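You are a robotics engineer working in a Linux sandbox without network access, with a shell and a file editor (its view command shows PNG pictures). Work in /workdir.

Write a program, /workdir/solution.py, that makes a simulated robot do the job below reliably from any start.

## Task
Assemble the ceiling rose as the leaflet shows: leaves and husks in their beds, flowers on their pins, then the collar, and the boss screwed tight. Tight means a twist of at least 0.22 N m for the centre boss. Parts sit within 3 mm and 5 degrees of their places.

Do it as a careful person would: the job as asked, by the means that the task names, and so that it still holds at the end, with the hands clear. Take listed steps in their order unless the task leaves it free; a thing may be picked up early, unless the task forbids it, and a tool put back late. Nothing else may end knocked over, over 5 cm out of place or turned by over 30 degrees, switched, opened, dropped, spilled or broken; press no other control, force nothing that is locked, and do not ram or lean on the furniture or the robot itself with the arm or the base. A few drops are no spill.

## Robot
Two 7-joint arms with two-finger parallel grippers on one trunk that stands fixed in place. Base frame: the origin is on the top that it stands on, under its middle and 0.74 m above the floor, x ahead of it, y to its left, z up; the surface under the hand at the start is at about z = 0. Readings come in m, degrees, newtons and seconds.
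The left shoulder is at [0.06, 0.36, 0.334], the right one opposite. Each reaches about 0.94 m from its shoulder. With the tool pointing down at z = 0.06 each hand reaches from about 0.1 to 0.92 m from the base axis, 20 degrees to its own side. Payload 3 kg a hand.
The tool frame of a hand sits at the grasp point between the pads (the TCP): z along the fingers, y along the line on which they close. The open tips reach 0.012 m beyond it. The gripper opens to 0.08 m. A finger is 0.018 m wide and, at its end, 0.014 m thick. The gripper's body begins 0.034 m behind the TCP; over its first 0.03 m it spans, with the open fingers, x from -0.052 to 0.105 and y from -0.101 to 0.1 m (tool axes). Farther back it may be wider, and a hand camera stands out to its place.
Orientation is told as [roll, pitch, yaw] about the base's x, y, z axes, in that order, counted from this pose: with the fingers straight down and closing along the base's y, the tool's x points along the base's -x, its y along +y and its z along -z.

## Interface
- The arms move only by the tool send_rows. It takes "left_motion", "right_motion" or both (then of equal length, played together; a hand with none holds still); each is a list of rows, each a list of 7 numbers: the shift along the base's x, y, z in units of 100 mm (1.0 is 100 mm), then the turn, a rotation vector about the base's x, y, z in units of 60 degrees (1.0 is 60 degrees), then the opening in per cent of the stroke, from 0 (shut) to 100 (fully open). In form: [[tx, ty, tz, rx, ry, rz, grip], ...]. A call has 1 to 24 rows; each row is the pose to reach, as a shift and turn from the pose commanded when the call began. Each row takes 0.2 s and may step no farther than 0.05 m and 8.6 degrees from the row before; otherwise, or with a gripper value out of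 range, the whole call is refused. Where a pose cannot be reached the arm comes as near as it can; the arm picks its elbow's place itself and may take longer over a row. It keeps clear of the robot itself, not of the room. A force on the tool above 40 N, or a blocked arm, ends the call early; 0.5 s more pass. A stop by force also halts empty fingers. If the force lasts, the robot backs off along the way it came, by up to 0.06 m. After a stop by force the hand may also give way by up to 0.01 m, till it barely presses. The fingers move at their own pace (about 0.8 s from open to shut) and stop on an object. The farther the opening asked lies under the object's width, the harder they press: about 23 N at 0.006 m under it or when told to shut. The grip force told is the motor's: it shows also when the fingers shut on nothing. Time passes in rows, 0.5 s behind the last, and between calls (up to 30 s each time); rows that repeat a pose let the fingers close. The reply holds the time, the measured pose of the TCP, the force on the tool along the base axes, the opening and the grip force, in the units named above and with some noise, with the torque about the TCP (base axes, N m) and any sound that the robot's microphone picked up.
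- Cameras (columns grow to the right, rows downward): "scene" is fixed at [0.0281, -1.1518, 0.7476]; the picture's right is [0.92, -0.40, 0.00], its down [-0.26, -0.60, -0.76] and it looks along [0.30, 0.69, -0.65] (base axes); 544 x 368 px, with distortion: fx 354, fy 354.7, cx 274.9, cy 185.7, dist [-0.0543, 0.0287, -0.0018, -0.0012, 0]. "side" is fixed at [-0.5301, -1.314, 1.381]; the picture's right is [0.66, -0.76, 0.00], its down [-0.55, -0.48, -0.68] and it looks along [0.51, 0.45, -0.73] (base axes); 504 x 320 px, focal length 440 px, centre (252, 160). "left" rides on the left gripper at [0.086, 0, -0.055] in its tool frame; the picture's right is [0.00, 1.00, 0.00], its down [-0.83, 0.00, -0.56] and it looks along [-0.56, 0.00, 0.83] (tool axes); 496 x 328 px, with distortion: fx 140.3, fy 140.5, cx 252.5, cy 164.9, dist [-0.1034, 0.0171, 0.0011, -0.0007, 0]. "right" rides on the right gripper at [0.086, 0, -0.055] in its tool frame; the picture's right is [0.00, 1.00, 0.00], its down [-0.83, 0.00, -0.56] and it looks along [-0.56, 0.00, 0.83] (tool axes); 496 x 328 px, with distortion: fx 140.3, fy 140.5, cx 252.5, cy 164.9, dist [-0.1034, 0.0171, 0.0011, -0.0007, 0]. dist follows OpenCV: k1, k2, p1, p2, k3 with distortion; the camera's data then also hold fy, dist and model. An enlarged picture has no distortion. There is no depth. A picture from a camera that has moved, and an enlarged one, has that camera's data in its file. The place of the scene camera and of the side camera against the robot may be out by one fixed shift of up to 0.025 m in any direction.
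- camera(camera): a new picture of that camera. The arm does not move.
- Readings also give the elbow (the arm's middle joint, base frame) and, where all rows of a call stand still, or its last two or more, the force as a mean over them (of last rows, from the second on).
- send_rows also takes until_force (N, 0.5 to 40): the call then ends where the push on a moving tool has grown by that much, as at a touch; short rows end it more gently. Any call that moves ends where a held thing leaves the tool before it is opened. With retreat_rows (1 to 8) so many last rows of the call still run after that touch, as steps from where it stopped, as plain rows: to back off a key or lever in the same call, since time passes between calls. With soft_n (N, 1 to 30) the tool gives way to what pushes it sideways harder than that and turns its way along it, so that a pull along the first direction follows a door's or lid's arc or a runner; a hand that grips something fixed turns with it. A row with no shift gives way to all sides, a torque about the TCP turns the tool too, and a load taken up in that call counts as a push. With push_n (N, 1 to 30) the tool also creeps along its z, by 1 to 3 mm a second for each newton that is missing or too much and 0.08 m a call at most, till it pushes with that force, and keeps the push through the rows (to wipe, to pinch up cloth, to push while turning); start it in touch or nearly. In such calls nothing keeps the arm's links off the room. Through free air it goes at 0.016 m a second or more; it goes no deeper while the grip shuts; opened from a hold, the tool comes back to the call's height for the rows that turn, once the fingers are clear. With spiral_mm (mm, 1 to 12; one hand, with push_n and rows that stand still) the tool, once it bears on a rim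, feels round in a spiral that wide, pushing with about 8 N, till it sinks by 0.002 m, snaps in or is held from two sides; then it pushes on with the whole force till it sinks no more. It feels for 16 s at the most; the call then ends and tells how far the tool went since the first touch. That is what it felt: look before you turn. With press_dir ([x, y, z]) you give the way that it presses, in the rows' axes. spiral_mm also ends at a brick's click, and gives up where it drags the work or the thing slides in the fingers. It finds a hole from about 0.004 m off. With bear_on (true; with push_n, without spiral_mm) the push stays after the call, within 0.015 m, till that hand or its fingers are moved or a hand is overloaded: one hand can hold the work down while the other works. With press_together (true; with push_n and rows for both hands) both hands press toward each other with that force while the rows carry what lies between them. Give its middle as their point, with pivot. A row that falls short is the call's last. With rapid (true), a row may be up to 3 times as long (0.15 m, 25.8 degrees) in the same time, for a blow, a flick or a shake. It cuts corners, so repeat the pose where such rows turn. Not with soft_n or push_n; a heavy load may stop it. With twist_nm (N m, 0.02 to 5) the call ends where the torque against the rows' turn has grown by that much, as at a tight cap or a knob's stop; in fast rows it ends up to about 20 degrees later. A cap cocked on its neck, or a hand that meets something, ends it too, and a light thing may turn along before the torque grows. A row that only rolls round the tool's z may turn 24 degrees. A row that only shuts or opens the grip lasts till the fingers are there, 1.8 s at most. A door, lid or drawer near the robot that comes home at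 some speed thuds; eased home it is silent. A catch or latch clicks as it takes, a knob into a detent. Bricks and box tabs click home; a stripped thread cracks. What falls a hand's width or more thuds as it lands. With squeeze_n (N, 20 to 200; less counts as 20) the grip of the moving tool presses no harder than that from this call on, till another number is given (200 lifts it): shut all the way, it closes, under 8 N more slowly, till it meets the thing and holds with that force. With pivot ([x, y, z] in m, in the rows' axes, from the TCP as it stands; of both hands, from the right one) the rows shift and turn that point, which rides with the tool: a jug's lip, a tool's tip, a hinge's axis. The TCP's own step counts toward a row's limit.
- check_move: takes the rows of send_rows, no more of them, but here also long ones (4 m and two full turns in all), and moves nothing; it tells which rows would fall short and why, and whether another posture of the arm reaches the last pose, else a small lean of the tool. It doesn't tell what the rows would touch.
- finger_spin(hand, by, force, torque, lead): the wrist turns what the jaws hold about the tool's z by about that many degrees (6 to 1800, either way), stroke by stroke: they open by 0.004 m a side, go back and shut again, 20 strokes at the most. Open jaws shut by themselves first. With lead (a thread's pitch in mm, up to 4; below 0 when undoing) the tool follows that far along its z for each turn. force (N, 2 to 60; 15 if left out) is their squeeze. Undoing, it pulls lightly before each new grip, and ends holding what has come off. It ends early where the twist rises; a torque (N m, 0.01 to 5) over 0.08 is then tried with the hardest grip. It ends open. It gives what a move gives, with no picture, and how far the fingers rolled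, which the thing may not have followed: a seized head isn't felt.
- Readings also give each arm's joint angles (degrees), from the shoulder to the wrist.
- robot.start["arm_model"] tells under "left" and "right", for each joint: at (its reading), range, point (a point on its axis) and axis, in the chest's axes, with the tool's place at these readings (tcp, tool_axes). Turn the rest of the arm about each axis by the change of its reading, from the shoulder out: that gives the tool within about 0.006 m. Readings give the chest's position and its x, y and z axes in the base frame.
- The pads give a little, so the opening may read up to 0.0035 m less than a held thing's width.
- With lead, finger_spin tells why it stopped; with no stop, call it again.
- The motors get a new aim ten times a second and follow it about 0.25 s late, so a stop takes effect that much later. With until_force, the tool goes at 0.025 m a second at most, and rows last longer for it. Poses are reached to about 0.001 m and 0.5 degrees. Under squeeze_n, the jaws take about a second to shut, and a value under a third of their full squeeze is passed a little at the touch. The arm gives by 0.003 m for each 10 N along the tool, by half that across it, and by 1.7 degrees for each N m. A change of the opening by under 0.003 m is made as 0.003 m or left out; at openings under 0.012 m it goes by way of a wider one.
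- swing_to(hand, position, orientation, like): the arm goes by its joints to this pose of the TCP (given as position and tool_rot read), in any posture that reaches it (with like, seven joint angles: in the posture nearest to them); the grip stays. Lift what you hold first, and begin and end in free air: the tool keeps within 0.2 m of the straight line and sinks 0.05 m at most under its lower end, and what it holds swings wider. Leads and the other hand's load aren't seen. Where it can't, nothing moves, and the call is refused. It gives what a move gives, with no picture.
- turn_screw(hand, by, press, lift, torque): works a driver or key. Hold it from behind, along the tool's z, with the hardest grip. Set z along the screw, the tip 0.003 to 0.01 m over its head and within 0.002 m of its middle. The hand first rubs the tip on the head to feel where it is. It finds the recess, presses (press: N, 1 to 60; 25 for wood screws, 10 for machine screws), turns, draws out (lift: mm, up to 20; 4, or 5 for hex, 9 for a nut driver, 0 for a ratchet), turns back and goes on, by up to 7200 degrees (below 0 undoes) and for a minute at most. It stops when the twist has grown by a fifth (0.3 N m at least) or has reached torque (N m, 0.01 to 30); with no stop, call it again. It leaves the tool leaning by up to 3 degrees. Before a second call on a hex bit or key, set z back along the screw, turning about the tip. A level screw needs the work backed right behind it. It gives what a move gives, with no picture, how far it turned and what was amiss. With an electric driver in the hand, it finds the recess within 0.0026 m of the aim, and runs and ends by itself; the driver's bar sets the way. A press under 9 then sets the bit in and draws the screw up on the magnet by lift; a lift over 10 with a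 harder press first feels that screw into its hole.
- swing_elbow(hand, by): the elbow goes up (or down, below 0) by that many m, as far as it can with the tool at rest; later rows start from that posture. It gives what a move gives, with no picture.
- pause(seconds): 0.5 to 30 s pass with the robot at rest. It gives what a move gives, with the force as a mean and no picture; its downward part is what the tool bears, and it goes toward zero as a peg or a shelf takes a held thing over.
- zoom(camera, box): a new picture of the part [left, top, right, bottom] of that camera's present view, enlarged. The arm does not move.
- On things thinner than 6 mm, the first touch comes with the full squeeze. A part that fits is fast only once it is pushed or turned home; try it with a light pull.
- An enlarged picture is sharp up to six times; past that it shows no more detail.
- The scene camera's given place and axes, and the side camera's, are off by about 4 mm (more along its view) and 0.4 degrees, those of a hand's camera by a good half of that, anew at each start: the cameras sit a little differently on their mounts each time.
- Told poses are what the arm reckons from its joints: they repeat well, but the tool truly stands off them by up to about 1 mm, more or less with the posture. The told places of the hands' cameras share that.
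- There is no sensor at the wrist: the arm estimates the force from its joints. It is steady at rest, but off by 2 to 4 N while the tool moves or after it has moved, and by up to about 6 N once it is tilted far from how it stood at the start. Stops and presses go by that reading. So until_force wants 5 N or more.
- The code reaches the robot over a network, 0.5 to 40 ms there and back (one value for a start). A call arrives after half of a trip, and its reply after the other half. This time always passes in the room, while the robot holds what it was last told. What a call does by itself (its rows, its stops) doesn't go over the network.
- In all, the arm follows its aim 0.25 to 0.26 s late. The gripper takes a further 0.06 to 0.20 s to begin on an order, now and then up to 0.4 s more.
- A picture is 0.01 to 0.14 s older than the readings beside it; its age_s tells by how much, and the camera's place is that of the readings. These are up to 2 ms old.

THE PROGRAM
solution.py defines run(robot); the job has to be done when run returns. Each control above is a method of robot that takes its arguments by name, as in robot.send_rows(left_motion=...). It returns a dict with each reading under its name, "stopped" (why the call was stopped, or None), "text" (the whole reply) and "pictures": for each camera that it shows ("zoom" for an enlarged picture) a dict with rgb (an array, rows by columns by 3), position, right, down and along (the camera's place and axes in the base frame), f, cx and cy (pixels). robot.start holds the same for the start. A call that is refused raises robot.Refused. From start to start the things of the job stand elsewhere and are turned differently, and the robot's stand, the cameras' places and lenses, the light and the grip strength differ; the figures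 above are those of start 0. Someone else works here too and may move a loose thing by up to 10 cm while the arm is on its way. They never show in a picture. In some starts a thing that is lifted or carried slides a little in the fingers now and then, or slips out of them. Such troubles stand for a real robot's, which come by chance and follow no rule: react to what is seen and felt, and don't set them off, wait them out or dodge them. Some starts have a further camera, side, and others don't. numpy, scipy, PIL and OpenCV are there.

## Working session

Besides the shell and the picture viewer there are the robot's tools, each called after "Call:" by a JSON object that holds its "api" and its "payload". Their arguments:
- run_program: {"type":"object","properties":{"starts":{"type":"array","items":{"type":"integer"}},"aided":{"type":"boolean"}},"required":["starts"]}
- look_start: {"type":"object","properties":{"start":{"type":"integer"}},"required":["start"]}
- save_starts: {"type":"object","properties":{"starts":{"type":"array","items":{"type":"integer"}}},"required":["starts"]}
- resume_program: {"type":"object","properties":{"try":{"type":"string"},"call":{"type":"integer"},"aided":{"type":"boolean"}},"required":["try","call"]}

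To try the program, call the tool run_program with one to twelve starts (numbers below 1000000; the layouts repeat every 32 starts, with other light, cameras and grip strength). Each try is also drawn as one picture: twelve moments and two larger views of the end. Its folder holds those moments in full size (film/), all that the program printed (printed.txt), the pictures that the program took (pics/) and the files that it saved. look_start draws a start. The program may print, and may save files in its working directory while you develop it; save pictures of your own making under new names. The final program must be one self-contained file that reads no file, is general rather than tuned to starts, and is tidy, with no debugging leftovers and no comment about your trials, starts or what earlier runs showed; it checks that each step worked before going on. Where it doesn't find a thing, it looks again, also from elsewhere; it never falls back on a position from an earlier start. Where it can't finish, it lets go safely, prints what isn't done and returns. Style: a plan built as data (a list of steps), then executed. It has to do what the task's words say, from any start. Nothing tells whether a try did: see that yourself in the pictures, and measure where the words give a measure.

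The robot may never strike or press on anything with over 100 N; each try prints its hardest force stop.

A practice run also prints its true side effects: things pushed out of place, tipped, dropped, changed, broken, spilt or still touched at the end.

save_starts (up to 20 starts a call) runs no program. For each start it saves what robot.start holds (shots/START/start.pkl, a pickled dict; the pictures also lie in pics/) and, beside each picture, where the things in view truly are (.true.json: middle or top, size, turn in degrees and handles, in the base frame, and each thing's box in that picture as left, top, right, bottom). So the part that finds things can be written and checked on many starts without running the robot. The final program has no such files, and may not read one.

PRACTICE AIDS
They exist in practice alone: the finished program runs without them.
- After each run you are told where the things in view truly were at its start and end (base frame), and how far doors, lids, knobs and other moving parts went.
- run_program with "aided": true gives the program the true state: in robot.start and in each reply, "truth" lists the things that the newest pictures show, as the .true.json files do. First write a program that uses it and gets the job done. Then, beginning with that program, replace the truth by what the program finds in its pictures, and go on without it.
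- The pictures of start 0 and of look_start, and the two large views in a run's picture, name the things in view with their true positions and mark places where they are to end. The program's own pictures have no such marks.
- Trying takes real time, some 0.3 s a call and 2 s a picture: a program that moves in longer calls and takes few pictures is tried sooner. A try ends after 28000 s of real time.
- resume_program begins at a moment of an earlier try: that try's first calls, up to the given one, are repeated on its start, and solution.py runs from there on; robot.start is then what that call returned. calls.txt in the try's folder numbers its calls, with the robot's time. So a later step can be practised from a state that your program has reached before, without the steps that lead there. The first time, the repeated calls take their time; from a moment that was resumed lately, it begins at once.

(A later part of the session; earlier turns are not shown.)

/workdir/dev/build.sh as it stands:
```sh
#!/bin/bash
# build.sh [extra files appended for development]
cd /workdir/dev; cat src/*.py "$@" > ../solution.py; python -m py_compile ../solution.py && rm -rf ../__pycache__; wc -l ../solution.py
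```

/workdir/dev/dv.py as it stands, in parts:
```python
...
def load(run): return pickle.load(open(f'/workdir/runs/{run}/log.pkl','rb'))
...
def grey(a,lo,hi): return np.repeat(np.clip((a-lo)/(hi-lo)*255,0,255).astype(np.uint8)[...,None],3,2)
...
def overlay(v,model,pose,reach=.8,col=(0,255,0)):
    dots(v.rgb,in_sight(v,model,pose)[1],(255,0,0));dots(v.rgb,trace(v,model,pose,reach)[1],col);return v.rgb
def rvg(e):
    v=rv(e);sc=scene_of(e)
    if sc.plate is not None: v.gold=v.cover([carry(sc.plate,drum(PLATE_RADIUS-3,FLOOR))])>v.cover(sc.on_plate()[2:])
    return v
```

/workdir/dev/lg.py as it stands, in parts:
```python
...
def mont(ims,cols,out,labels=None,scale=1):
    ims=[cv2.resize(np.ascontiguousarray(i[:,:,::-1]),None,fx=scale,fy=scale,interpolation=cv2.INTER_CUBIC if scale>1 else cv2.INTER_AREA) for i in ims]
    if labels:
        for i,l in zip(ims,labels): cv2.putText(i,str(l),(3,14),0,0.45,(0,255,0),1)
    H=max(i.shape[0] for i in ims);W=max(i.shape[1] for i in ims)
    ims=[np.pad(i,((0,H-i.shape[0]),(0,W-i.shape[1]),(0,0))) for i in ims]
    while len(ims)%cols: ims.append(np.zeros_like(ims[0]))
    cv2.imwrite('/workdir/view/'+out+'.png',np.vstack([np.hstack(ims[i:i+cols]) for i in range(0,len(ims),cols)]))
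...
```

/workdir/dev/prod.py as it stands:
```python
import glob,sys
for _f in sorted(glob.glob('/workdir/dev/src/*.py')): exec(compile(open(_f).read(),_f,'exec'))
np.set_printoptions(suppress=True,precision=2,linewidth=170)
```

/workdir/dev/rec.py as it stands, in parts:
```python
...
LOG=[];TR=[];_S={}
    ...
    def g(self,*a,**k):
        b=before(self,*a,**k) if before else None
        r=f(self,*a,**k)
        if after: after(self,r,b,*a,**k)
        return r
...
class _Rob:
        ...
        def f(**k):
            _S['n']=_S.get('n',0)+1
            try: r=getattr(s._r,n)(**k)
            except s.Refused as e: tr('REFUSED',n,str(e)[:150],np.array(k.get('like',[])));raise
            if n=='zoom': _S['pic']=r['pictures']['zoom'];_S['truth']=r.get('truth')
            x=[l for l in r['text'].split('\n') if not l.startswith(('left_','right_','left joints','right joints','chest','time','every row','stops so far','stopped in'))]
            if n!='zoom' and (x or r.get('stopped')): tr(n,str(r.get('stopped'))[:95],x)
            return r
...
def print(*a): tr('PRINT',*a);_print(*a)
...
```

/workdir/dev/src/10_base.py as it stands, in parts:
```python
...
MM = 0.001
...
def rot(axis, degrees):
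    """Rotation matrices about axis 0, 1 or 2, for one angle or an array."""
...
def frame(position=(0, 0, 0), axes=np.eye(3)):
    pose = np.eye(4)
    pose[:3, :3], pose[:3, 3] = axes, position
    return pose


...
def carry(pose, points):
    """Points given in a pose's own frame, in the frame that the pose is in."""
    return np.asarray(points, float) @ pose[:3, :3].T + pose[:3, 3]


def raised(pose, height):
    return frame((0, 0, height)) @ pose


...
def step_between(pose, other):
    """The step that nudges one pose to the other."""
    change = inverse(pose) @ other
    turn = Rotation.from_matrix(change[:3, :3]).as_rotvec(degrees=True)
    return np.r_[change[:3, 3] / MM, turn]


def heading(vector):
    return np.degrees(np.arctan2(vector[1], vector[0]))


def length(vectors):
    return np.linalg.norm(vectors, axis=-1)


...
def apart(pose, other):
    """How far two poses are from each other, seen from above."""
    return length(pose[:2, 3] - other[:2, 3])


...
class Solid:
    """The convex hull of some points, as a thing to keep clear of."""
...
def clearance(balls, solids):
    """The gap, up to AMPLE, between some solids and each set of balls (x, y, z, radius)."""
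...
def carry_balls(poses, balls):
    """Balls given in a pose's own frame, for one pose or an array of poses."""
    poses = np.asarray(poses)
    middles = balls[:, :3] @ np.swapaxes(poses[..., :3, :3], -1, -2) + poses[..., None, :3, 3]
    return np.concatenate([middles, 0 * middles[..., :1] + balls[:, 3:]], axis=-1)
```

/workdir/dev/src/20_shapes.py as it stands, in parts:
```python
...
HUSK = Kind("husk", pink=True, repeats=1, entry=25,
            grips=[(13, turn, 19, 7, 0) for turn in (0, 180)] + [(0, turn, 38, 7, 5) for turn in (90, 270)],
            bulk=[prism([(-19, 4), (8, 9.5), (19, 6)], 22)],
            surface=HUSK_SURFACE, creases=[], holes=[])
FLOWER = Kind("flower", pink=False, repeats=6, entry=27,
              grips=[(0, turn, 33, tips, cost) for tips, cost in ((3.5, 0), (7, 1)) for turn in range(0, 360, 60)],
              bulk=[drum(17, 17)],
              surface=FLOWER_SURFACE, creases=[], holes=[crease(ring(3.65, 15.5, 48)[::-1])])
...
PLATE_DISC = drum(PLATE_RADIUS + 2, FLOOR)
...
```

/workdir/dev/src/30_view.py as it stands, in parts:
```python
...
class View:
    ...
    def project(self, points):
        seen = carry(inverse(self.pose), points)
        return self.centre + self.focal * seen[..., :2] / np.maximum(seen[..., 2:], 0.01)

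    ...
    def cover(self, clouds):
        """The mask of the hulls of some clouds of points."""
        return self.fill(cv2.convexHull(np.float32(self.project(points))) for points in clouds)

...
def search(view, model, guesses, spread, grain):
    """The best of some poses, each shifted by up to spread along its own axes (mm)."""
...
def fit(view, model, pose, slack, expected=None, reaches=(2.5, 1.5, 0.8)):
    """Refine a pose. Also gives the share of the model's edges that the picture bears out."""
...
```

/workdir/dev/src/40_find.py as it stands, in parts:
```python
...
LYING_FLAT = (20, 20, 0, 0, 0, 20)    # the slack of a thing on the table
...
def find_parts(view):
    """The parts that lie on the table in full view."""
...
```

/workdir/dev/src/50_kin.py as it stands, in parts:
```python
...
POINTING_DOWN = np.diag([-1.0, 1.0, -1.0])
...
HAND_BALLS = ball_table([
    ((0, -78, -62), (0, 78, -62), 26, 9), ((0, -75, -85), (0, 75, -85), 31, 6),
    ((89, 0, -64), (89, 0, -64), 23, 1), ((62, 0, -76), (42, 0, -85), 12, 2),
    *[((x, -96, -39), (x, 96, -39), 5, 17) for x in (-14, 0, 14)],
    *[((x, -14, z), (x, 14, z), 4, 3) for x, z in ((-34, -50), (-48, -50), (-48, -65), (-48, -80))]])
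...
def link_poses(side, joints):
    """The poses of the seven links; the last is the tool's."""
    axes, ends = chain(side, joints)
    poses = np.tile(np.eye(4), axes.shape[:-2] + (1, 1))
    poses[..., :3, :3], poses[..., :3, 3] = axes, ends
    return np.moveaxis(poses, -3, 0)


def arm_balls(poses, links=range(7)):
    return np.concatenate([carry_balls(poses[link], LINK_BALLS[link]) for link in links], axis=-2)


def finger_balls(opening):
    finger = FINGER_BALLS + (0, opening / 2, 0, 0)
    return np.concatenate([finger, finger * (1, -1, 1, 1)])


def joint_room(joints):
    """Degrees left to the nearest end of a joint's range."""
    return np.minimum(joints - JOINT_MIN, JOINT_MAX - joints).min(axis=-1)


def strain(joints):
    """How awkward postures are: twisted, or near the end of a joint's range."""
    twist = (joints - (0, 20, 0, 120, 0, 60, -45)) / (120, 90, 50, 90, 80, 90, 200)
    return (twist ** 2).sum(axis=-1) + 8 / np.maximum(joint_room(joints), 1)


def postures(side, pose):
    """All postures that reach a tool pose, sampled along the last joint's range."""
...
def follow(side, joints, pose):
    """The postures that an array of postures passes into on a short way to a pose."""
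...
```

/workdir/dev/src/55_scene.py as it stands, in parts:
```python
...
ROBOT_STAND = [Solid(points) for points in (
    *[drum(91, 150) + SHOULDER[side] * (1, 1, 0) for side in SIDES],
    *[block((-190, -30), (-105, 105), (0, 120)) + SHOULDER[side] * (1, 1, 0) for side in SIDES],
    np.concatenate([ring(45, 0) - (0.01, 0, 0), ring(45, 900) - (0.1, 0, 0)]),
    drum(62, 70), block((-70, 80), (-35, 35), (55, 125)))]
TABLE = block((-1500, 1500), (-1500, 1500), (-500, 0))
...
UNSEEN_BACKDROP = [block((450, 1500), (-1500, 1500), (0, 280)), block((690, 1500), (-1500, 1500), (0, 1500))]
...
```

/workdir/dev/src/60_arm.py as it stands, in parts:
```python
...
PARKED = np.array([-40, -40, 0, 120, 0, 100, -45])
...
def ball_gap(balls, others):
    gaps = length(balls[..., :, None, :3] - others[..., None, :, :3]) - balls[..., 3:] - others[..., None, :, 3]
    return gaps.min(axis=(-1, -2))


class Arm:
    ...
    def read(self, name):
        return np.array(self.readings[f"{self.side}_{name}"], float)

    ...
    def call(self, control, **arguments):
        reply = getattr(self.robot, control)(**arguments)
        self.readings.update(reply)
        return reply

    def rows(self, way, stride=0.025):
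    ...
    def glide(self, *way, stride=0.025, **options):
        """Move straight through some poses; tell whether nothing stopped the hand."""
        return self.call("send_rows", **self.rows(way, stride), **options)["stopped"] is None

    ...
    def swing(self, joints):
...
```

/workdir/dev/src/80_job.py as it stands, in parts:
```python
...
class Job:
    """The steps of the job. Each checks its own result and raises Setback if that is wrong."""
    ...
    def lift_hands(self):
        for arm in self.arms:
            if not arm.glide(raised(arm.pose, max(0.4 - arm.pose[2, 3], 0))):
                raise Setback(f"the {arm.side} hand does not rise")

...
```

View /workdir/view/a.png

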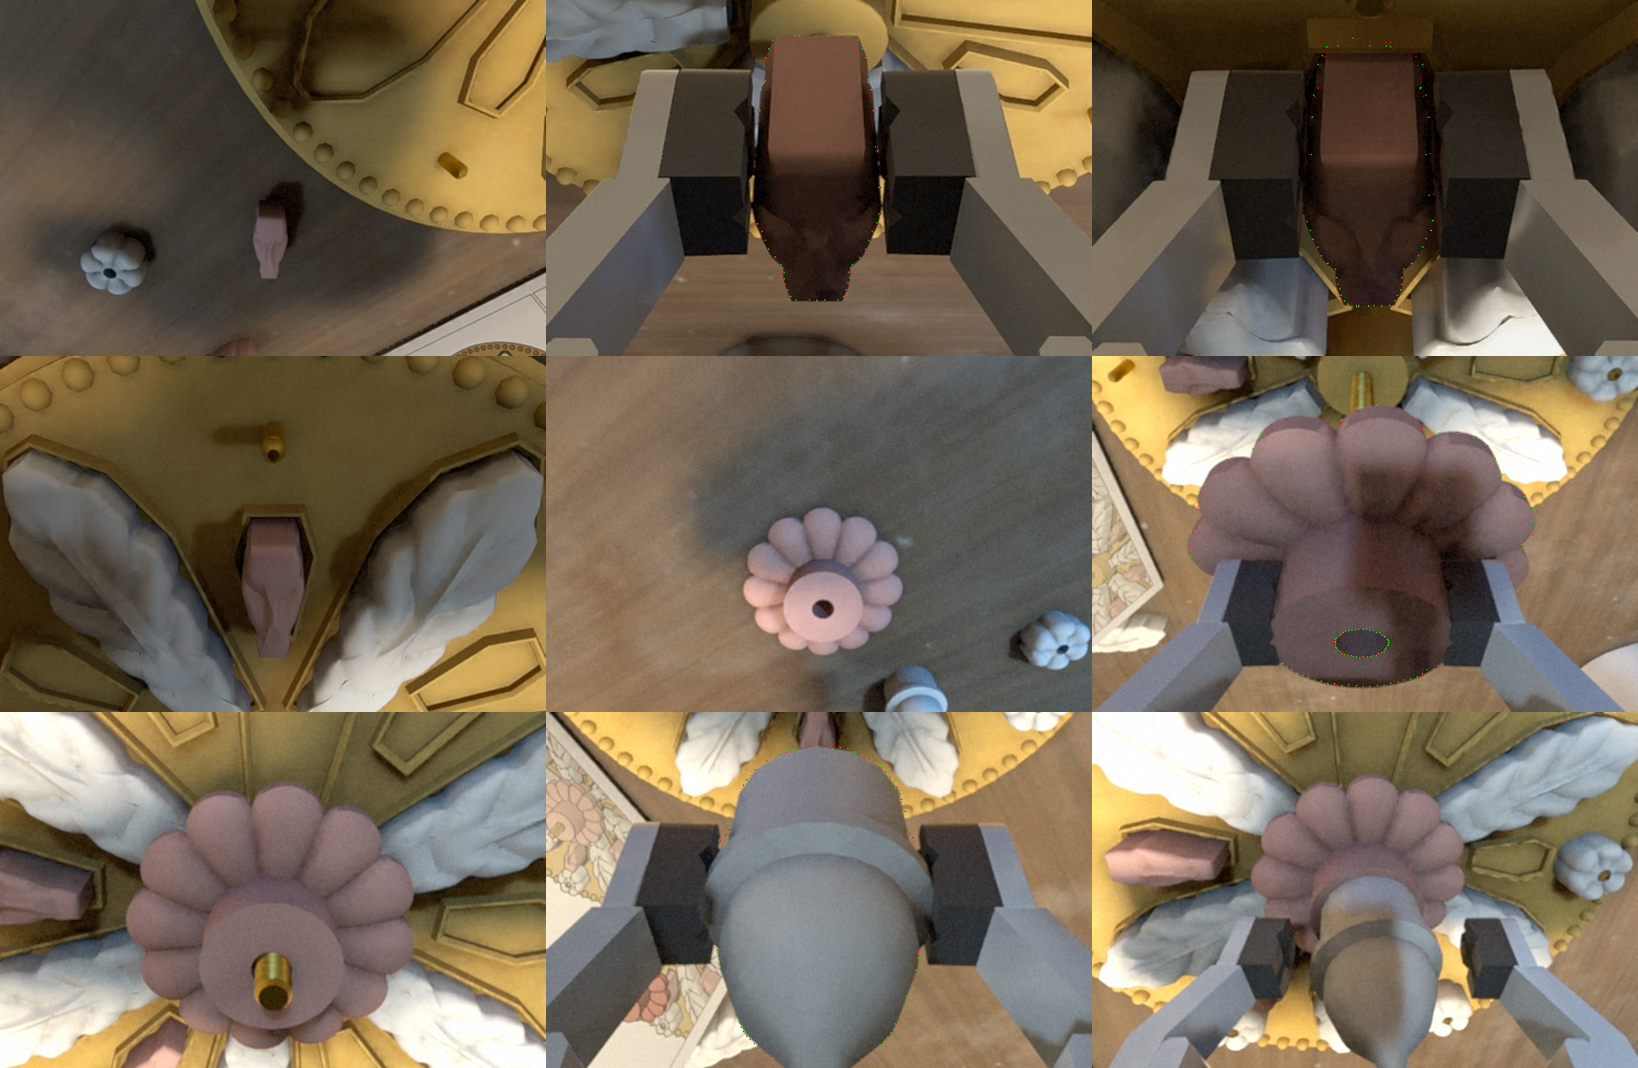

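```bash
cd /workdir/dev; export OMP_NUM_THREADS=1; cat > /tmp/a.py <<'E'
import sys;sys.path.insert(0,'/workdir/dev')
from dv import *
L=load('012_start27')
print(L[27]['truth'][:3])
ims=[]
for i in (27,29,44,47,64,77):
    e=L[i];v=rvg(e);v.hidden|=v.cover([carry(e['plate'],PLATE_DISC)])
    c=np.array(e['points']).mean(0)
    kind=HUSK if i<60 else FLOWER
    ts=[t for t in e['truth'] if length(np.array(t['centre'][:2])-c[:2])<.01]
    T=frame((*ts[0]['centre'][:2],0),rot(2,ts[0]['yaw']))
    p,sh=fit(v,partial(part_edges,kind),T,LYING_FLAT);print(i,step_between(T,p),sh,[(q.kind.name,step_between(T,q.pose)[[0,1,5]]) for q in find_parts(v) if apart(q.pose,T)<.02])
    u,w=v.project(c+(0,0,.01)).astype(int);sl=np.s_[w-55:w+55,u-45:u+45]
    raw=v.rgb.copy()
    ims.append(np.vstack([raw[sl],overlay(v,partial(part_edges,kind),p)[sl],grey(v.tint,np.median(v.tint[sl])-.15,np.median(v.tint[sl])+.4)[sl]]))
mont(ims,6,'a',None,3)
E
python /tmp/a.py
```

```text
[{'name': 'rose backplate', 'centre': [0.355, -0.015, 0.041], 'size': [0.312, 0.312, 0.082], 'yaw': -90.0, 'tilt': 0, 'foot_top_z': [0.0, 0.083]}, {'name': 'long plaster leaf', 'centre': [0.355, 0.067, 0.032], 'size': [0.106, 0.038, 0.019], 'yaw': 90.0, 'tilt': 0, 'foot_top_z': [0.022, 0.041]}, {'name': 'small plaster husk', 'centre': [0.623, -0.385, 0.011], 'size': [0.038, 0.019, 0.022], 'yaw': -103.0, 'tilt': 0, 'foot_top_z': [0.0, 0.022]}]
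27 [-0.66 -0.55  0.   -0.   -0.   -0.63] 0.65 [('husk', array([-0.5 , -1.9 , -2.78]))]
29 [-0.15  0.32  0.   -0.   -0.    1.34] 0.5925925925925926 [('husk', array([ 0.26, -0.58,  5.25]))]
44 [-0.86  0.09  0.   -0.   -0.   -0.4 ] 0.5645161290322581 []
47 [-0.78  0.56  0.   -0.   -0.    1.48] 0.5737704918032787 []
64 [-0.43 -0.76 -0.    0.    0.    0.29] 1.0 []
77 [ 1.12 -0.02 -0.    0.   -0.   -0.07] 0.9696969696969697 []
```

View /workdir/view/a.png

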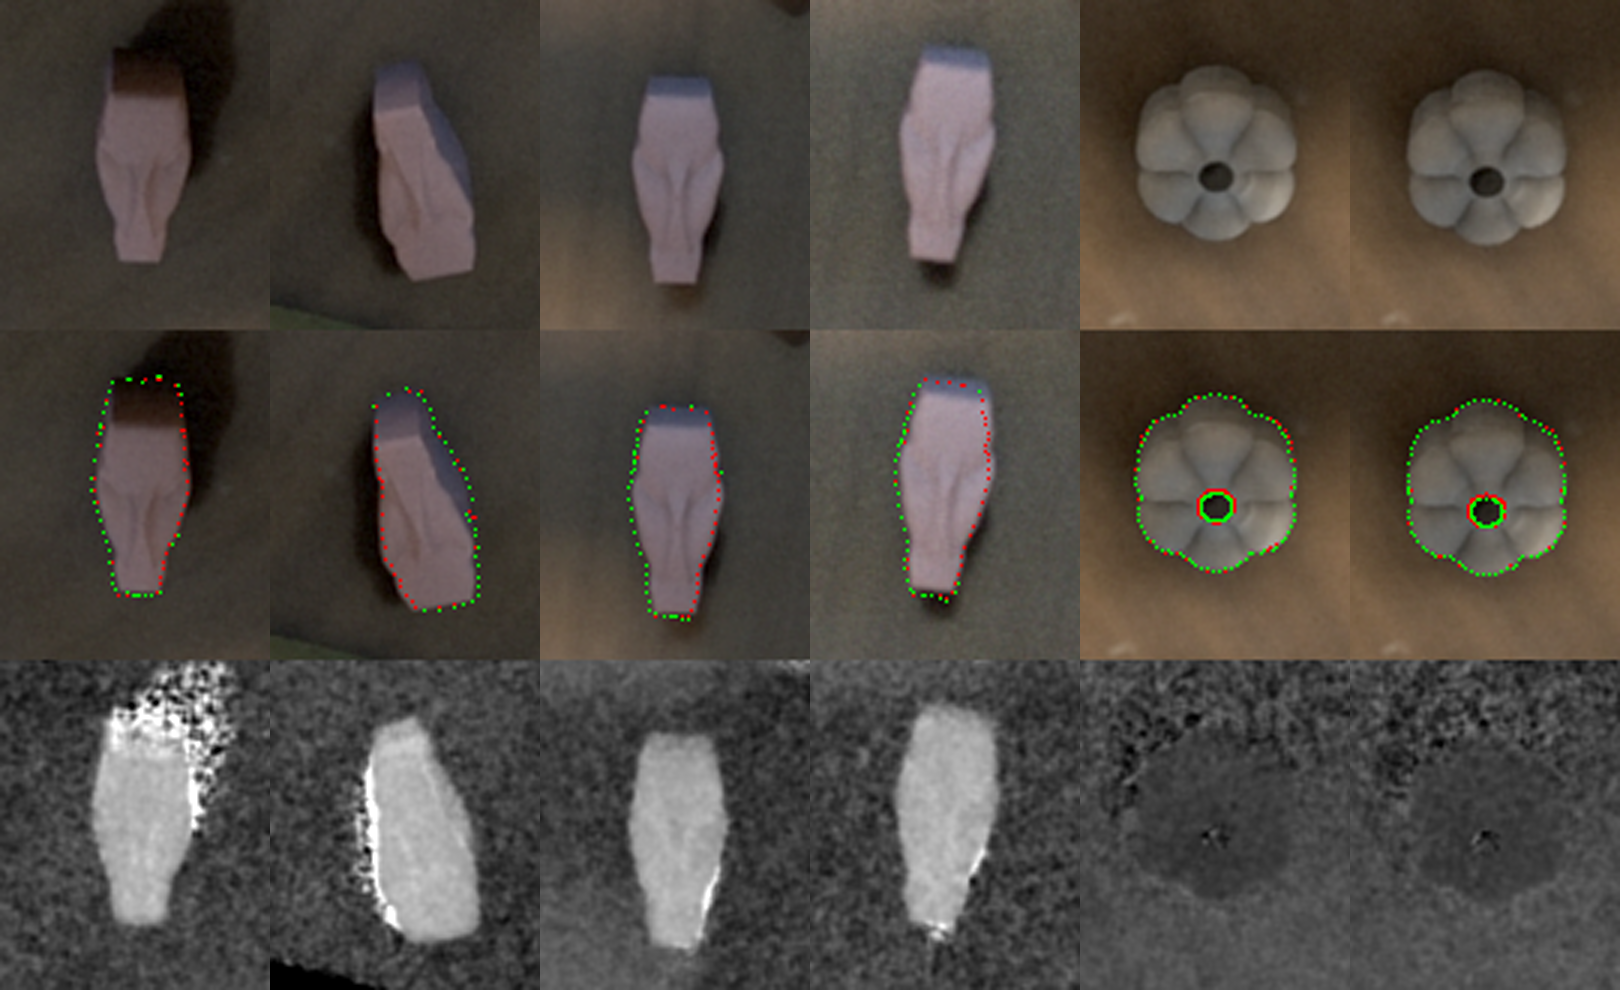

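```bash
cd /workdir/dev; export OMP_NUM_THREADS=1; cat exp3.py; cat orc2.py; ls ../runs; cat > /tmp/a.py <<'E'
import sys;sys.path.insert(0,'/workdir/dev')
from dv import *
L=load('012_start27')
def rep(tag,q,side='left'):
    P=link_poses(side,np.array(q,float));o=link_poses('right',PARKED)
    hand=carry_balls(P[6],HAND_BALLS[:16])
    print(tag,'tcp',P[6][:3,3]/MM//1,'yaw',round(heading(P[6][:,0])),'elbow',P[2][:3,3]/MM//1,'wrist',P[4][:3,3]/MM//1,'hand-base',(length(hand[:,:2]-(.06,-.36))-hand[:,3]).min().round(3),'links-other',[ball_gap(arm_balls(P,[k]),arm_balls(o)).round(3).item() for k in (4,5,6)])
rep('ref',[69.8,29.5,5.7,90.2,-3.2,80.4,0]);rep('ref',[68.5,52.9,6.3,69.1,-5.9,58.3,-144.1]);rep('ref',[67.3,41,6.8,84.1,-5.5,55.2,-143.9]);rep('ref',[51.9,44.4,27.1,83.4,-22.2,57.6,-195.1]);rep('ref',[45.5,29.2,31.2,99.5,-17.7,56.2,-196])
for i in (44,46,49,50,51,110,115): rep(f'ok{i}',L[i]['q']['left'])
print(L[51]['q']['right'],L[52]['q'],L[115]['q']['right'])
print(link_poses('right',PARKED)[:,:3,3])
E
python /tmp/a.py
```

```text
def run(robot):
    d=Dev(robot);h='right';rng=np.random.default_rng(1);out=[]
    def probe(h,P0,P1,R):
        p0,R0=d.cmd[h];rv=Rot.from_matrix(R@R0.T).as_rotvec(degrees=True);Ps=np.linspace(P0,P1,24)
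        try: rep=robot.check_move(**{h+'_motion':[[*((P-p0)*10).tolist(),*(rv/60).tolist(),60] for P in Ps]})
        except robot.Refused as e: print(e);return
        out.append((h,{k:d.q(k) for k in SH},Ps,R,rep['text']))
    try:
        d.swing('left',[-20,-20,0,130,0,70,-20])
        for a in (0,-60,-100,60):
            d.swing(h,[a,-20,0,135,0,65,0])
            for i in range(45):
                az=a+rng.uniform(-20,20);u=rot(2,az)[:,0];z=rng.choice([.015,.015,.06,.12])
                R=tool(az+rng.uniform(-50,50),rng.uniform(35,65),rng.choice([0,0,rng.uniform(-20,20)]))
                B=SH[h]*[1,1,0]+[0,0,z];probe(h,B+u*.22,B+u*.07,R)
        d.swing(h,[-60,-20,0,135,0,65,0])
        h='left'
        for j7 in (0,-90,-180):
            d.swing(h,[50,0,0,115,0,65,j7])
            for i in range(30):
                B=np.array([[.06,-.36,0],[0,0,0]][i%2])+[0,0,rng.choice([.015,.015,.06,.12])];u=rot(2,rng.uniform(-20,100))[:,0]
                R=rot(2,-80)@rot(1,-rng.choice([0,20]))@rot(2,80)@tool(-70+j7+rng.uniform(-45,45))
                probe(h,B+u*.24,B+u*.06,R)
    finally: pickle.dump(out,open('log.pkl','wb'))
import re,pickle
for f in ('10_base','50_kin'): exec(open(f'src/{f}.py').read())
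np.set_printoptions(suppress=True,precision=1,linewidth=170)
O=pickle.load(open('../runs/007_start29/log.pkl','rb'))
D=[]
for h,qs,Ps,R,t in O:
    m=re.search(r'\(row (\d+): ([^;]*); short by ([\d.]+)',t)
    if not m or 'meet' not in m[2] or int(m[1])==1: continue
    k=int(m[1])-1;P=(Ps[k]+Ps[k-1])/2;q=qs[h][None];p0=tool_pose(h,q[0]);st=step_between(p0,frame(Ps[0],R))
    for a in np.linspace(0,1,10): q,_=follow(h,q,nudged(p0,st*a))
    q,ok=follow(h,q,frame(P,R))
    if joint_room(q)[0]<0: continue
    hb=hand_balls(.048);B=np.c_[np.r_[carry(frame(P,R),hb[:,:3]),body_balls(h,q[0])[:FIRST_HAND_BALL][20:]],np.r_[hb[:,3],BALL_RADIUS[20:FIRST_HAND_BALL]]]
    own=body_balls('right',q[0] if h=='right' else qs['right'])[:11]
    D.append((h,abs(Ps[-1,1])<.15,B,(length(B[:,None,:3]-own[None])-B[:,3:]-BALL_RADIUS[:11]),m[2],P))
def cyl(P,x,y,r,top):
    a=np.hypot(P[:,0]-x,P[:,1]-y)-r;b=P[:,2]-top;return np.hypot(np.maximum(a,0),np.maximum(b,0))+np.minimum(np.maximum(a,b),0)
def dist(x,d):
    x=x*MM;B=d[2];P=B[:,:3]-[.06,-.36,0]
    return np.stack([cyl(P,*x[:4])-B[:,3]-x[8],cyl(P,*x[4:8])-B[:,3]-x[8],d[3].min(1)-x[9]])
S=[d for d in D if not d[1]];x0=np.array([0,0,70,140,-60,0,85,100,25,25.])
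r=least_squares(lambda x:np.r_[[dist(x,d).min()/MM for d in S],(x-x0)*.05],x0,loss='soft_l1',f_scale=2);print(r.x,len(S),np.percentile(r.fun[:len(S)],[0,2,10,50,90,98,100]))
for d,e in zip(S,r.fun):
    if abs(e)>7:
        a=dist(r.x,d);i,j=np.unravel_index(a.argmin(),a.shape);print(d[0],round(e),i,j,(d[2][j]-[.06,-.36,0,0])/MM,a.min(1)/MM,d[4][-9:])
for d in D:
    if d[1]:
        B=d[2];a=np.hypot(B[:,0]+.01+.1*B[:,2],B[:,1])-B[:,3];j=a.argmin();print('pole',(B[j]/MM),round(a[j]/MM),round((cyl(B,0,0,.04,.05)-B[:,3]).min()/MM),end='; ')
L=pickle.load(open('../runs/006_start29/log.pkl','rb'))
print()
for q in [e[4]['right_joint angles'] for e in L if e[4]['stopped']]+[[29.1,12.9,-113,170.2,-140.8,-19,-54],[13.2,14,-95.4,165.1,-138.3,-21.3,-54],[-20.5,21.7,-63,170.7,-132.3,-20.6,-64]]:
    b=body_balls('right',q);B=np.c_[b,BALL_RADIUS][18:];a=dist(r.x,(0,0,B,length(B[:,None,:3]-b[None,:11])-B[:,3:]-BALL_RADIUS[:11]));print(q,a.min(1)/MM,a.argmin(1)+18)
003_start0
005_start26
006_start29
007_start29
008_start0
008_start8
009_start27
010_start27
011_start27
012_start27
ref tcp [ 226. -231.  226.] yaw 104 elbow [130. 144. 568.] wrist [ 223. -219.  450.] hand-base 0.1 links-other [0.102, 0.052, 0.033]
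ref tcp [ 285. -365.  120.] yaw -40 elbow [162.  76. 459.] wrist [ 263. -280.  327.] hand-base 0.158 links-other [0.083, 0.079, 0.093]
ref tcp [ 274. -327.  160.] yaw -39 elbow [154. 107. 518.] wrist [ 252. -241.  367.] hand-base 0.138 links-other [0.086, 0.063, 0.054]
ref tcp [ 274. -327.  159.] yaw -99 elbow [199. 121. 508.] wrist [ 266. -239.  366.] hand-base 0.117 links-other [0.098, 0.062, 0.03]
ref tcp [ 257. -270.  220.] yaw -99 elbow [180. 176. 575.] wrist [ 247. -182.  427.] hand-base 0.13 links-other [0.125, 0.071, 0.014]
ok44 tcp [ 244. -291.  125.] yaw -83 elbow [178. 149. 553.] wrist [ 230. -138.  290.] hand-base 0.106 links-other [0.126, 0.03, 0.031]
ok46 tcp [ 247. -290.  126.] yaw -92 elbow [211. 161. 544.] wrist [ 247. -136.  290.] hand-base 0.119 links-other [0.138, 0.04, 0.041]
ok49 tcp [ 247. -290.  126.] yaw -86 elbow [181. 150. 553.] wrist [ 233. -137.  290.] hand-base 0.112 links-other [0.129, 0.041, 0.036]
ok50 tcp [ 245. -287.  125.] yaw -87 elbow [186. 154. 553.] wrist [ 234. -134.  290.] hand-base 0.114 links-other [0.132, 0.037, 0.037]
ok51 tcp [ 243. -287.  126.] yaw -81 elbow [154. 143. 559.] wrist [ 217. -136.  290.] hand-base 0.107 links-other [0.121, 0.037, 0.031]
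ok110 tcp [ 226. -213.  120.] yaw 15 elbow [ 99. 151. 582.] wrist [ 195. -131.  327.] hand-base 0.17 links-other [0.112, 0.04, 0.061]
ok115 tcp [ 361. -288.  120.] yaw -37 elbow [194. 117. 506.] wrist [ 329. -206.  327.] hand-base 0.226 links-other [0.169, 0.146, 0.141]
[-39.6, -40.0, -0.3, 119.9, -0.1, 100.0, -44.9] {'left': [-39.6, -39.9, -0.3, 119.9, -0.1, 100.0, -45.1], 'right': [5.4, -33.9, 3.7, 136.3, 5.6, 101.3, 7.9]} [-39.7, -39.9, -0.2, 119.9, -0.2, 100.1, -45.1]
[[ 0.06 -0.36  0.33]
 [ 0.06 -0.36  0.33]
 [-0.05 -0.27  0.63]
 [ 0.23 -0.5   0.78]
 [ 0.23 -0.5   0.78]
 [ 0.3  -0.56  0.78]
 [ 0.3  -0.56  0.57]]
```

```bash
cd /workdir/dev; export OMP_NUM_THREADS=1; python - <<'E'
import pickle,re,collections
O=pickle.load(open('../runs/007_start29/log.pkl','rb'))
print(collections.Counter(m[1] for o in O for m in [re.search(r'\(row \d+: ([^;]*);',o[4])] if m))
print(collections.Counter(re.sub(r'[-\d.]+','N',m[1]) for o in O for m in [re.search(r'degrees; (.*)',o[4])] if m))
E
cat > exp7.py <<'E'
def _run(robot):
    job=Job(robot);job.lift_hands();rng=np.random.default_rng(2);solids=[Solid(TABLE),Solid(UNSEEN_BACKDROP[1])]
    L,R=job.arms
    def probe(tag,arm,centre,az,yaw,pitch,z,r0):
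        u=rot(2,az)[:,0];P=frame(centre+u*r0+(0,0,z),rot(2,yaw)@rot(1,pitch)@POINTING_DOWN)
        Q=postures(arm.side,frame(-u*.05)@P)
        if not len(Q) or strain(Q).min()>6: return 0
        q,ok=follow(arm.side,Q[[strain(Q).argmin()]],P)
        if not ok[0] or joint_room(q[0])<3 or not arm.swing(q[0]): return 0
        r=arm.call('send_rows',**arm.rows([frame(-u*(r0-.05))@P],.014))
        qb=arm.read('joint angles');B=arm.pose;qo=arm.readings[arm.other+'_joint angles']
        arm.glide(frame(u*.1)@B,stride=.03);qs=None
        for d in (0,5,10,15,20,30,40,50,65,80):
            qq=follow(arm.side,qb[None],frame(u*d*MM)@B)[0][0]
            if arm.swing(qq): qs=qq;break
        arm.glide(P,stride=.04)
        LOG.append(dict(tag=tag,side=arm.side,q=qb,qo=qo,text=r['text'],stopped=r['stopped'],d=d,qs=qs,u=u));return 1
    def many(n,f):
        k=0
        for _ in range(n*8):
            try: k+=f()
            except Setback as e: print(e)
            if k>=n: break
    U=rng.uniform;C=rng.choice
    R.swing(PARKED);L.swing(np.array([40,-15,0,128,0,67,-45.]))
    many(34,lambda:probe('other',L,np.array([.06,-.36,0]),U(5,65),U(-180,180),C([0,0,20,-15,40]),C([.1,.1,.16,.24]),.33))
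    L.glide(raised(L.pose,.15))
    many(22,lambda:probe('pole',L,np.zeros(3),U(-30,30),U(-180,180),C([0,0,20,-15,40]),C([.1,.1,.16,.24]),.28))
    L.glide(raised(L.pose,.15))
    def own():
        az=U(-60,40);return probe('own',L,np.array([.06,.36,0]),az,az+U(-180,180),C([0,20,-15,40,55]),C([.06,.06,.12,.2]),.33)
    many(30,own)
E
./build.sh rec.py exp7.py
```

```text
Counter({"the arm would meet the robot's body": 215, 'joint 4 at its end (1 is at the shoulder)': 27, 'the arm would meet the other arm': 11, 'joint 2, 4 at its end (1 is at the shoulder)': 7, 'joint 4, 7 at its end (1 is at the shoulder)': 6, 'the arm is stretched': 1, 'joint 1, 4, 7 at its end (1 is at the shoulder)': 1})
Counter({'no clear posture reaches the last pose from here)': 228, 'no clear posture reaches the last pose from here; it does with the tool turned by [N, N, N] degrees about the base axes)': 36, 'another posture of the arm reaches the last pose)': 4})
1476 ../solution.py
```

Call:
{"api": "run_program", "payload": {"starts": [29], "aided": true}}

```text
start 29: the program ran to its end; ended at 979 s after 492 calls; force stops 25, the hardest at 64 N; side effects: fg comb3 tipped; fg comb3 on the floor; fg comb3 was pushed out of place; fg hood was pushed out of place; fg cap was pushed out of place; fg spacer1 was pushed out of place; picture: runs/013_start29/film.png
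truly, at the start (base frame, m): rose backplate middle [0.289, -0.219, 0.041], turned 0.0 degrees; long plaster leaf middle [0.225, 0.007, 0.01], turned 6.0 degrees; small plaster husk middle [0.294, -0.414, 0.011], turned -4.0 degrees; plaster flower middle [0.202, -0.615, 0.008], turned 119.0 degrees; long plaster leaf middle [0.205, 0.137, 0.01], turned 101.0 degrees; small plaster husk middle [0.246, -0.512, 0.011], turned -12.0 degrees; plaster flower middle [0.208, -0.425, 0.008], turned -177.0 degrees; long plaster leaf middle [0.348, 0.215, 0.01], turned -90.0 degrees; small plaster husk middle [0.445, -0.418, 0.011], turned -172.0 degrees; plaster flower middle [0.102, -0.463, 0.008], turned 87.0 degrees; long plaster leaf middle [0.434, 0.006, 0.01], turned -3.0 degrees; small plaster husk middle [0.492, -0.286, 0.011], turned 59.0 degrees; plaster flower middle [0.469, -0.485, 0.008], turned -62.0 degrees; long plaster leaf middle [0.555, 0.076, 0.01], turned -170.0 degrees; small plaster husk middle [0.463, -0.612, 0.011], turned -67.0 degrees; plaster flower middle [0.433, -0.72, 0.008], turned -86.0 degrees
truly, at the end (base frame, m): rose backplate middle [0.252, -0.226, 0.041], turned 0.0 degrees; long plaster leaf middle [0.225, 0.007, 0.01], turned 6.0 degrees; small plaster husk middle [0.294, -0.414, 0.011], turned -4.0 degrees; plaster flower middle [0.202, -0.615, 0.008], turned 119.0 degrees; long plaster leaf middle [0.205, 0.137, 0.01], turned 101.0 degrees; small plaster husk middle [0.246, -0.512, 0.011], turned -12.0 degrees; plaster flower middle [0.208, -0.425, 0.008], turned -177.0 degrees; long plaster leaf middle [0.358, 0.231, 0.01], turned -57.0 degrees; small plaster husk middle [0.445, -0.418, 0.011], turned -172.0 degrees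; plaster flower middle [0.102, -0.463, 0.008], turned 87.0 degrees; long plaster leaf middle [0.434, 0.006, 0.01], turned -3.0 degrees; small plaster husk middle [0.492, -0.286, 0.011], turned 59.0 degrees; plaster flower middle [0.469, -0.485, 0.008], turned -62.0 degrees; long plaster leaf middle [0.555, 0.076, 0.01], turned -170.0 degrees; small plaster husk middle [0.463, -0.612, 0.011], turned -67.0 degrees; plaster flower middle [0.433, -0.72, 0.008], turned -86.0 degrees
r the stop); the commanded pose is now the measured one
the left arm was stopped on its way: stopped (left hand): the force on the tool passed its limit at 44 N (the readings are from after the stop); the commanded pose is now the measured one
the left arm was stopped on its way: stopped (left hand): the force on the tool passed its limit at 40 N (the readings are from after the stop); the commanded pose is now the measured one
the left arm was stopped on its way: stopped (left hand): the force on the tool passed its limit at 47 N (the readings are from after the stop); the commanded pose is now the measured one
the left arm was stopped on its way: stopped (left hand): the force on the tool passed its limit at 40 N (the readings are from after the stop); the commanded pose is now the measured one
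the left arm was stopped on its way: stopped (left hand): the force on the tool passed its limit at 45 N (the readings are from after the stop); the commanded pose is now the measured one
the left arm was stopped on its way: stopped (left hand): the force on the tool passed its limit at 51 N (the readings are from after the stop); the commanded pose is now the measured one
the left arm was stopped on its way: stopped (left hand): the force on the tool passed its limit at 50 N (the readings are from after the stop); the commanded pose is now the measured one
the left arm was stopped on its way: stopped (left hand): the force on the tool passed its limit at 40 N (the readings are from after the stop); the commanded pose is now the measured one
the left arm was stopped on its way: stopped (left hand): the force on the tool passed its limit at 40 N (the readings are from after the stop); the commanded pose is now the measured one
the left arm was stopped on its way: stopped (left hand): the force on the tool passed its limit at 44 N (the readings are from after the stop); the commanded pose is now the measured one
the left arm was stopped on its way: stopped (left hand): the force on the tool passed its limit at 44 N (the readings are from after the stop); the commanded pose is now the measured one
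the left arm was stopped on its way: stopped (left hand): the force on the tool passed its limit at 64 N (the readings are from after the stop); the commanded pose is now the measured one
the left arm was stopped on its way: stopped (left hand): the force on the tool passed its limit at 44 N (the readings are from after the stop); the commanded pose is now the measured one
```

```bash
cd /workdir/dev; export OMP_NUM_THREADS=1; cat > /tmp/a.py <<'E'
import sys,re;sys.path.insert(0,'/workdir/dev')
from dv import *
L=load('013_start29')
for e in L:
    m=re.search(r'(robot.s body|other arm|joint [\d, ]+ at|stretched|force on the tool|blocked)',e['text'])
    if m and 'force' in m[1]: continue
    P=link_poses('left',e['q']);o=link_poses('right',e['qo'])
    hand=carry_balls(P[6],np.r_[HAND_BALLS,finger_balls(.08)])
    parts=[arm_balls(P,[k]) for k in (2,3,4,5,6)]+[hand]
    if e['tag']=='other': g=[ball_gap(b,arm_balls(o)) for b in parts];st=ROBOT_STAND[1:2]
    elif e['tag']=='own': g=[ball_gap(b,arm_balls(P,range(2))[:9]) for b in parts];st=ROBOT_STAND[:1]
    else: g=[(np.hypot(b[:,0]+.01+.1*b[:,2],b[:,1])-b[:,3]).min() for b in parts];st=ROBOT_STAND[4:]
    print(e['tag'],(P[6][:3,3]/MM).astype(int),round(heading(-P[6][:,0])),round(np.degrees(np.arcsin(P[6][2,0]))),m and m[1][:9],'d',e['d'],(np.array(g[2:])/MM).astype(int),int(clearance(np.concatenate(parts),st)/MM))
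print(L[0]['text'][-300:] if 0 else '')
E
python /tmp/a.py
```

```text
other [ 246 -289  240] -73 20 other arm d 0 [109  87  57  -4] 25
other [ 183 -337  159] 36 40 robot's b d 5 [109  81  47  17] 11
other [ 296 -291  100] -160 20 other arm d 0 [ 77  20  78 111] 25
other [ 197 -223   99] 22 0 robot's b d 5 [95  6 55 37] 5
other [ 177 -289   99] 61 40 robot's b d 5 [126  94  86  40] 17
other [ 224 -205  159] 168 40 other arm d 5 [ 60 -12   4  35] 25
other [ 215 -275  100] -113 0 other arm d 0 [85 -1 47 58] 25
other [ 262 -215  239] 141 40 other arm d 0 [160   1  22   9] 25
other [ 225 -286  100] 153 0 robot's b d 5 [87 12 41 46] 13
other [ 250 -159   99] -141 20 other arm d 5 [112 -32  89 141] 25
other [ 264 -297  160] 139 20 other arm d 5 [93 -3  5 41] 25
other [ 139 -241   98] 52 20 other arm d 5 [108  35  57   8] 16
other [ 240 -228  240] 34 20 other arm d 0 [170 138 101  12] 25
other [ 237 -252  159] 141 20 other arm d 0 [108 -41  -4  23] 25
other [ 173 -198  160] -1 0 other arm d 5 [108 -26  28  25] 25
other [ 243 -273  100] 8 0 robot's b d 0 [99 33 69 41] 9
other [ 327 -307  159] -166 20 other arm d 5 [104  44  80 118] 25
other [ 248 -240  239] 143 0 other arm d 5 [138  79  21   8] 25
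other [ 186 -292  160] 171 -15 robot's b d 5 [93 27 20 36] 19
other [ 188 -200  100] -34 0 robot's b d 5 [112  -8  62  44] 10
other [ 208 -319  160] -115 -15 robot's b d 5 [92 21 23 18] 19
other [ 212 -330  100] -18 20 other arm d 5 [117  73  85  31] 18
other [ 219 -214  239] 1 20 other arm d 0 [162 119  84  21] 25
other [ 156 -243  159] 27 40 other arm d 0 [121  99  74   5] 25
other [ 255 -221   99] 167 20 other arm d 5 [111 -59  53  82] 25
other [ 191 -221  100] 20 0 other arm d 0 [94  0 52 39] 6
other [ 222 -292  240] 154 0 other arm d 0 [99 53  4  9] 25
other [248 -93  99] -140 40 other arm d 0 [ 92 -11 108 164] 22
other [ 149 -175  100] -19 0 robot's b d 0 [120 -38  65  44] 12
other [ 292 -187   99] -178 40 other arm d 0 [ 83 -18  81 117] 14
other [ 275 -291  100] -21 -15 other arm d 0 [86 16 70 78] 25
other [ 223 -213  239] -78 -15 other arm d 5 [162  70  68  15] 25
other [ 126 -228   99] -159 -15 other arm d 5 [93  3 33 43] 9
other [ 217 -232   99] 98 -15 robot's b d 0 [87 11 31 45] 14
pole [ 95 -32 160] -15 0 robot's b d 0 [117  94  95  20] -24
pole [ 46  20 239] 132 0 None d 0 [112  50  16  13] -31
pole [142 -72 160] 172 40 robot's b d 0 [78 22 66 93] -22
pole [ 74 -34 159] -88 0 robot's b d 15 [108  74  75  19] -25
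pole [ 49  -4 239] -19 20 None d 0 [125 121  97  14] -29
pole [ 46  15 239] 17 20 None d 0 [139 120  96   7] -37
pole [ 50  -4 160] 171 0 None d 0 [97 45 46 29] -14
pole [ 43  22 239] -164 0 None d 0 [98 48 49 33] -10
pole [114   7  99] 77 -15 robot's b d 0 [134  96  52  33] -22
pole [93  6 99] -76 20 robot's b d 5 [126 111  98  24] -34
pole [137 -78 160] 147 40 robot's b d 0 [ 98 -11  61  91] -56
pole [ 95 -30 100] -87 0 robot's b d 5 [124  86  87  25] -19
pole [ 47  16 240] -138 0 None d 0 [109  50  51  37] -6
pole [ 89  45 159] -92 20 robot's b d 0 [119  83  82  20] -25
pole [112 -16  99] 71 -15 robot's b d 0 [132  97  52  32] -22
pole [ 49  -1 160] 32 19 None d 5 [112 106  72  23] -21
pole [78 15 99] 141 -15 robot's b d 0 [125 109  72  59] -25
pole [ 47 -18 160] -39 0 None d 20 [93 43 44 17] -27
pole [108  56 159] 76 0 robot's b d 5 [122 113  79  71] 25
pole [ 62  -4 159] -74 40 robot's b d 0 [122 144 107  34] -10
pole [ 45  22 159] -125 0 None d 0 [96 42 43 33] -11
pole [ 48  10 239] -2 20 None d 0 [135 121  97   9] -35
own [267 401  59] -83 40 joint 4 a d 0 [ 70 131 121  54] 18
own [267 231 201] -36 0 joint 2,  d 0 [-26  99  85  44] 25
own [244 227  60] -47 -15 robot's b d 0 [ 87 -30  95  54] 14
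own [232 210  60] -50 -15 robot's b d 0 [ 88 -33  96  54] 16
own [193 228 120] -69 20 joint 2,  d 0 [-47  97  95  48] 25
own [168 203  59] -11 20 joint 4 a d 0 [-50 101  94  70] 25
own [156 289  59] -26 55 robot's b d 0 [ 88 182 123  40] 12
own [264 380  60] 161 20 robot's b d 0 [ 64 -26  47  69] 4
own [320 380 199] -97 20 robot's b d 0 [ 66 116 107  54] 25
own [296 366  60] -121 55 robot's b d 0 [72 95 98 52] 16
own [237 186  60] -160 55 robot's b d 0 [ 81 125 122  68] 25
own [238 486  60] 137 38 joint 4 a d 0 [ 24 143  80  56] 22
own [251 267  59] -73 -15 joint 4 a d 0 [18 55 90 58] 25
own [212 406 199] 75 40 robot's b d 5 [ 55 119  65   5] 25
own [282 383 200] -94 -15 joint 2,  d 0 [-22  91  69  26] 25
own [279 265  60] 117 40 robot's b d 0 [ 0  5 41 62] -24
own [181 210  59] 32 55 robot's b d 5 [ 74 171  94  54] 12
own [148 404 199] -5 55 robot's b d 0 [ 71 151 103  12] 25
own [218 188  59] -8 -15 robot's b d 5 [72 -8 80 85] 25
own [193 284 119] -78 55 robot's b d 0 [ 85 185 138  51] 16
own [183 385  59] -5 40 robot's b d 0 [-21 121 109  21] -3
own [260 193 200] -140 20 robot's b d 0 [ 67 117 107  53] 25
own [213 106  60] 88 0 robot's b d 0 [ 77 149 159 171] 25
own [213 217  60] -13 -15 robot's b d 0 [76 25 60 57] 16
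own [216 338 200] -71 40 joint 2,  d 0 [-3 92 65 19] 25
own [235 261 119] 56 40 joint 4 a d 5 [-44  97  67  44] 14
own [243 512  59] 62 0 joint 4 a d 0 [-50  82 115  80] 25
own [226 465  60] 86 20 joint 4 a d 0 [-50 101  99  76] 25
```

```bash
cd /workdir/dev; export OMP_NUM_THREADS=1; cat > /tmp/a.py <<'E'
import sys,re;sys.path.insert(0,'/workdir/dev')
from dv import *
L=load('013_start29')
print(L[0]['qo'],L[30]['qo'])
for e in L:
    P=link_poses('left',e['q']);o=link_poses('right',e['qo']);t=tuple((P[6][:3,3]/MM).astype(int))
    if t in [(255,-221,99),(250,-159,99),(237,-252,159),(244,227,60),(243,512,59),(267,231,201),(213,106,60),(320,380,199),(260,193,200)]:
        O=arm_balls(o) if e['tag']=='other' else arm_balls(P,range(2))[:9];B=arm_balls(P,[4,5]);G=length(B[:,None,:3]-O[None,:,:3])-B[:,3:]-O[:,3];i,j=np.unravel_index(G.argmin(),G.shape)
        print(t,e['q'],'wrist',P[4][:3,3]//MM,B[i]//MM,O[j]//MM,j,[l for l in e['text'].split('\n') if 'short' in l][0][:200])
E
python /tmp/a.py
```

```text
[-39.7, -40.0, -0.1, 120.1, -0.1, 99.9, -44.6] [-38.7, -40.1, -0.7, 120.1, -0.5, 99.9, -44.2]
(np.int64(250), np.int64(-159), np.int64(99)) [ 68.2  25.8   5.8 119.4 -29.5  46.8 -44.9] wrist [ 201. -119.  315.] [ 176. -299.  315.   46.] [ 104. -306.  334.   59.] 6 left hand out of reach, approached as far as the arm can: row 5 (row 5: the arm would meet the other arm; short by 0.013 m and 0.0 degrees)
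(np.int64(237), np.int64(-252), np.int64(159)) [  65.5   23.7    8.6  118.2  -35.    25.6 -115.8] wrist [ 204. -124.  340.] [ 168. -298.  343.   46.] [ 104. -306.  334.   59.] 6 left hand out of reach, approached as far as the arm can: row 9 (row 9: the arm would meet the other arm; short by 0.004 m and 0.0 degrees)
(np.int64(255), np.int64(-221), np.int64(99)) [ 70.7  28.8   2.  117.7 -39.5  29.2 -86. ] wrist [ 211. -122.  296.] [ 147. -288.  334.   46.] [ 103. -306.  334.   59.] 6 left hand out of reach, approached as far as the arm can: row 7 (row 7: the arm would meet the other arm; short by 0.008 m and 0.0 degrees)
(np.int64(267), np.int64(231), np.int64(201)) [-25.1 -98.8  71.2 173.8  72.3 100.7 -55.5] wrist [184. 202. 408.] [100. 263. 396.  37.] [ 89. 296. 334.  59.] 4 left hand out of reach, approached as far as the arm can: row 7 (row 7: joint 2, 4 at its end (1 is at the shoulder); short by 0.007 m and 0.0 degrees)
(np.int64(244), np.int64(227), np.int64(60)) [  65.7    3.5  -21.6  166.6  156.9    5.2 -159.4] wrist [239. 187. 281.] [168. 354. 282.  46.] [123. 388. 334.  59.] 6 left hand out of reach, approached as far as the arm can: row 8 (row 8: the arm would meet the robot's body; short by 0.003 m and 0.0 degrees)
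(np.int64(320), np.int64(380), np.int64(199)) [ 52.  -61.3 -53.2 173.8 -66.3  78.7 -45.1] wrist [257. 375. 414.] [140. 513. 501.  56.] [ 59. 426. 362.  59.] 7 left hand out of reach, approached as far as the arm can: row 6 (row 6: the arm would meet the robot's body; short by 0.012 m and 0.0 degrees)
(np.int64(260), np.int64(193), np.int64(200)) [ 96.2 -61.3 -52.9 173.7 -65.6  79.  -44.2] wrist [212. 233. 416.] [223. 413. 502.  56.] [105. 408. 362.  59.] 7 left hand out of reach, approached as far as the arm can: row 6 (row 6: the arm would meet the robot's body; short by 0.014 m and 0.0 degrees)
(np.int64(213), np.int64(106), np.int64(60)) [  11.6    5.    37.5  171.3  -32.2    5.8 -191.2] wrist [200. 193. 267.] [197. 215. 501.  56.] [ 71. 357. 463.  59.] 8 left hand out of reach, approached as far as the arm can: row 4 (row 4: the arm would meet the robot's body; short by 0.007 m and 0.0 degrees)
(np.int64(243), np.int64(512), np.int64(59)) [ 67.   21.4 -79.  173.8  84.3  21.  -32.7] wrist [252. 424. 266.] [169. 395. 323.  37.] [124. 387. 334.  59.] 6 left hand out of reach, approached as far as the arm can: row 8 (row 8: joint 4 at its end (1 is at the shoulder); short by 0.016 m and 0.0 degrees)
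```

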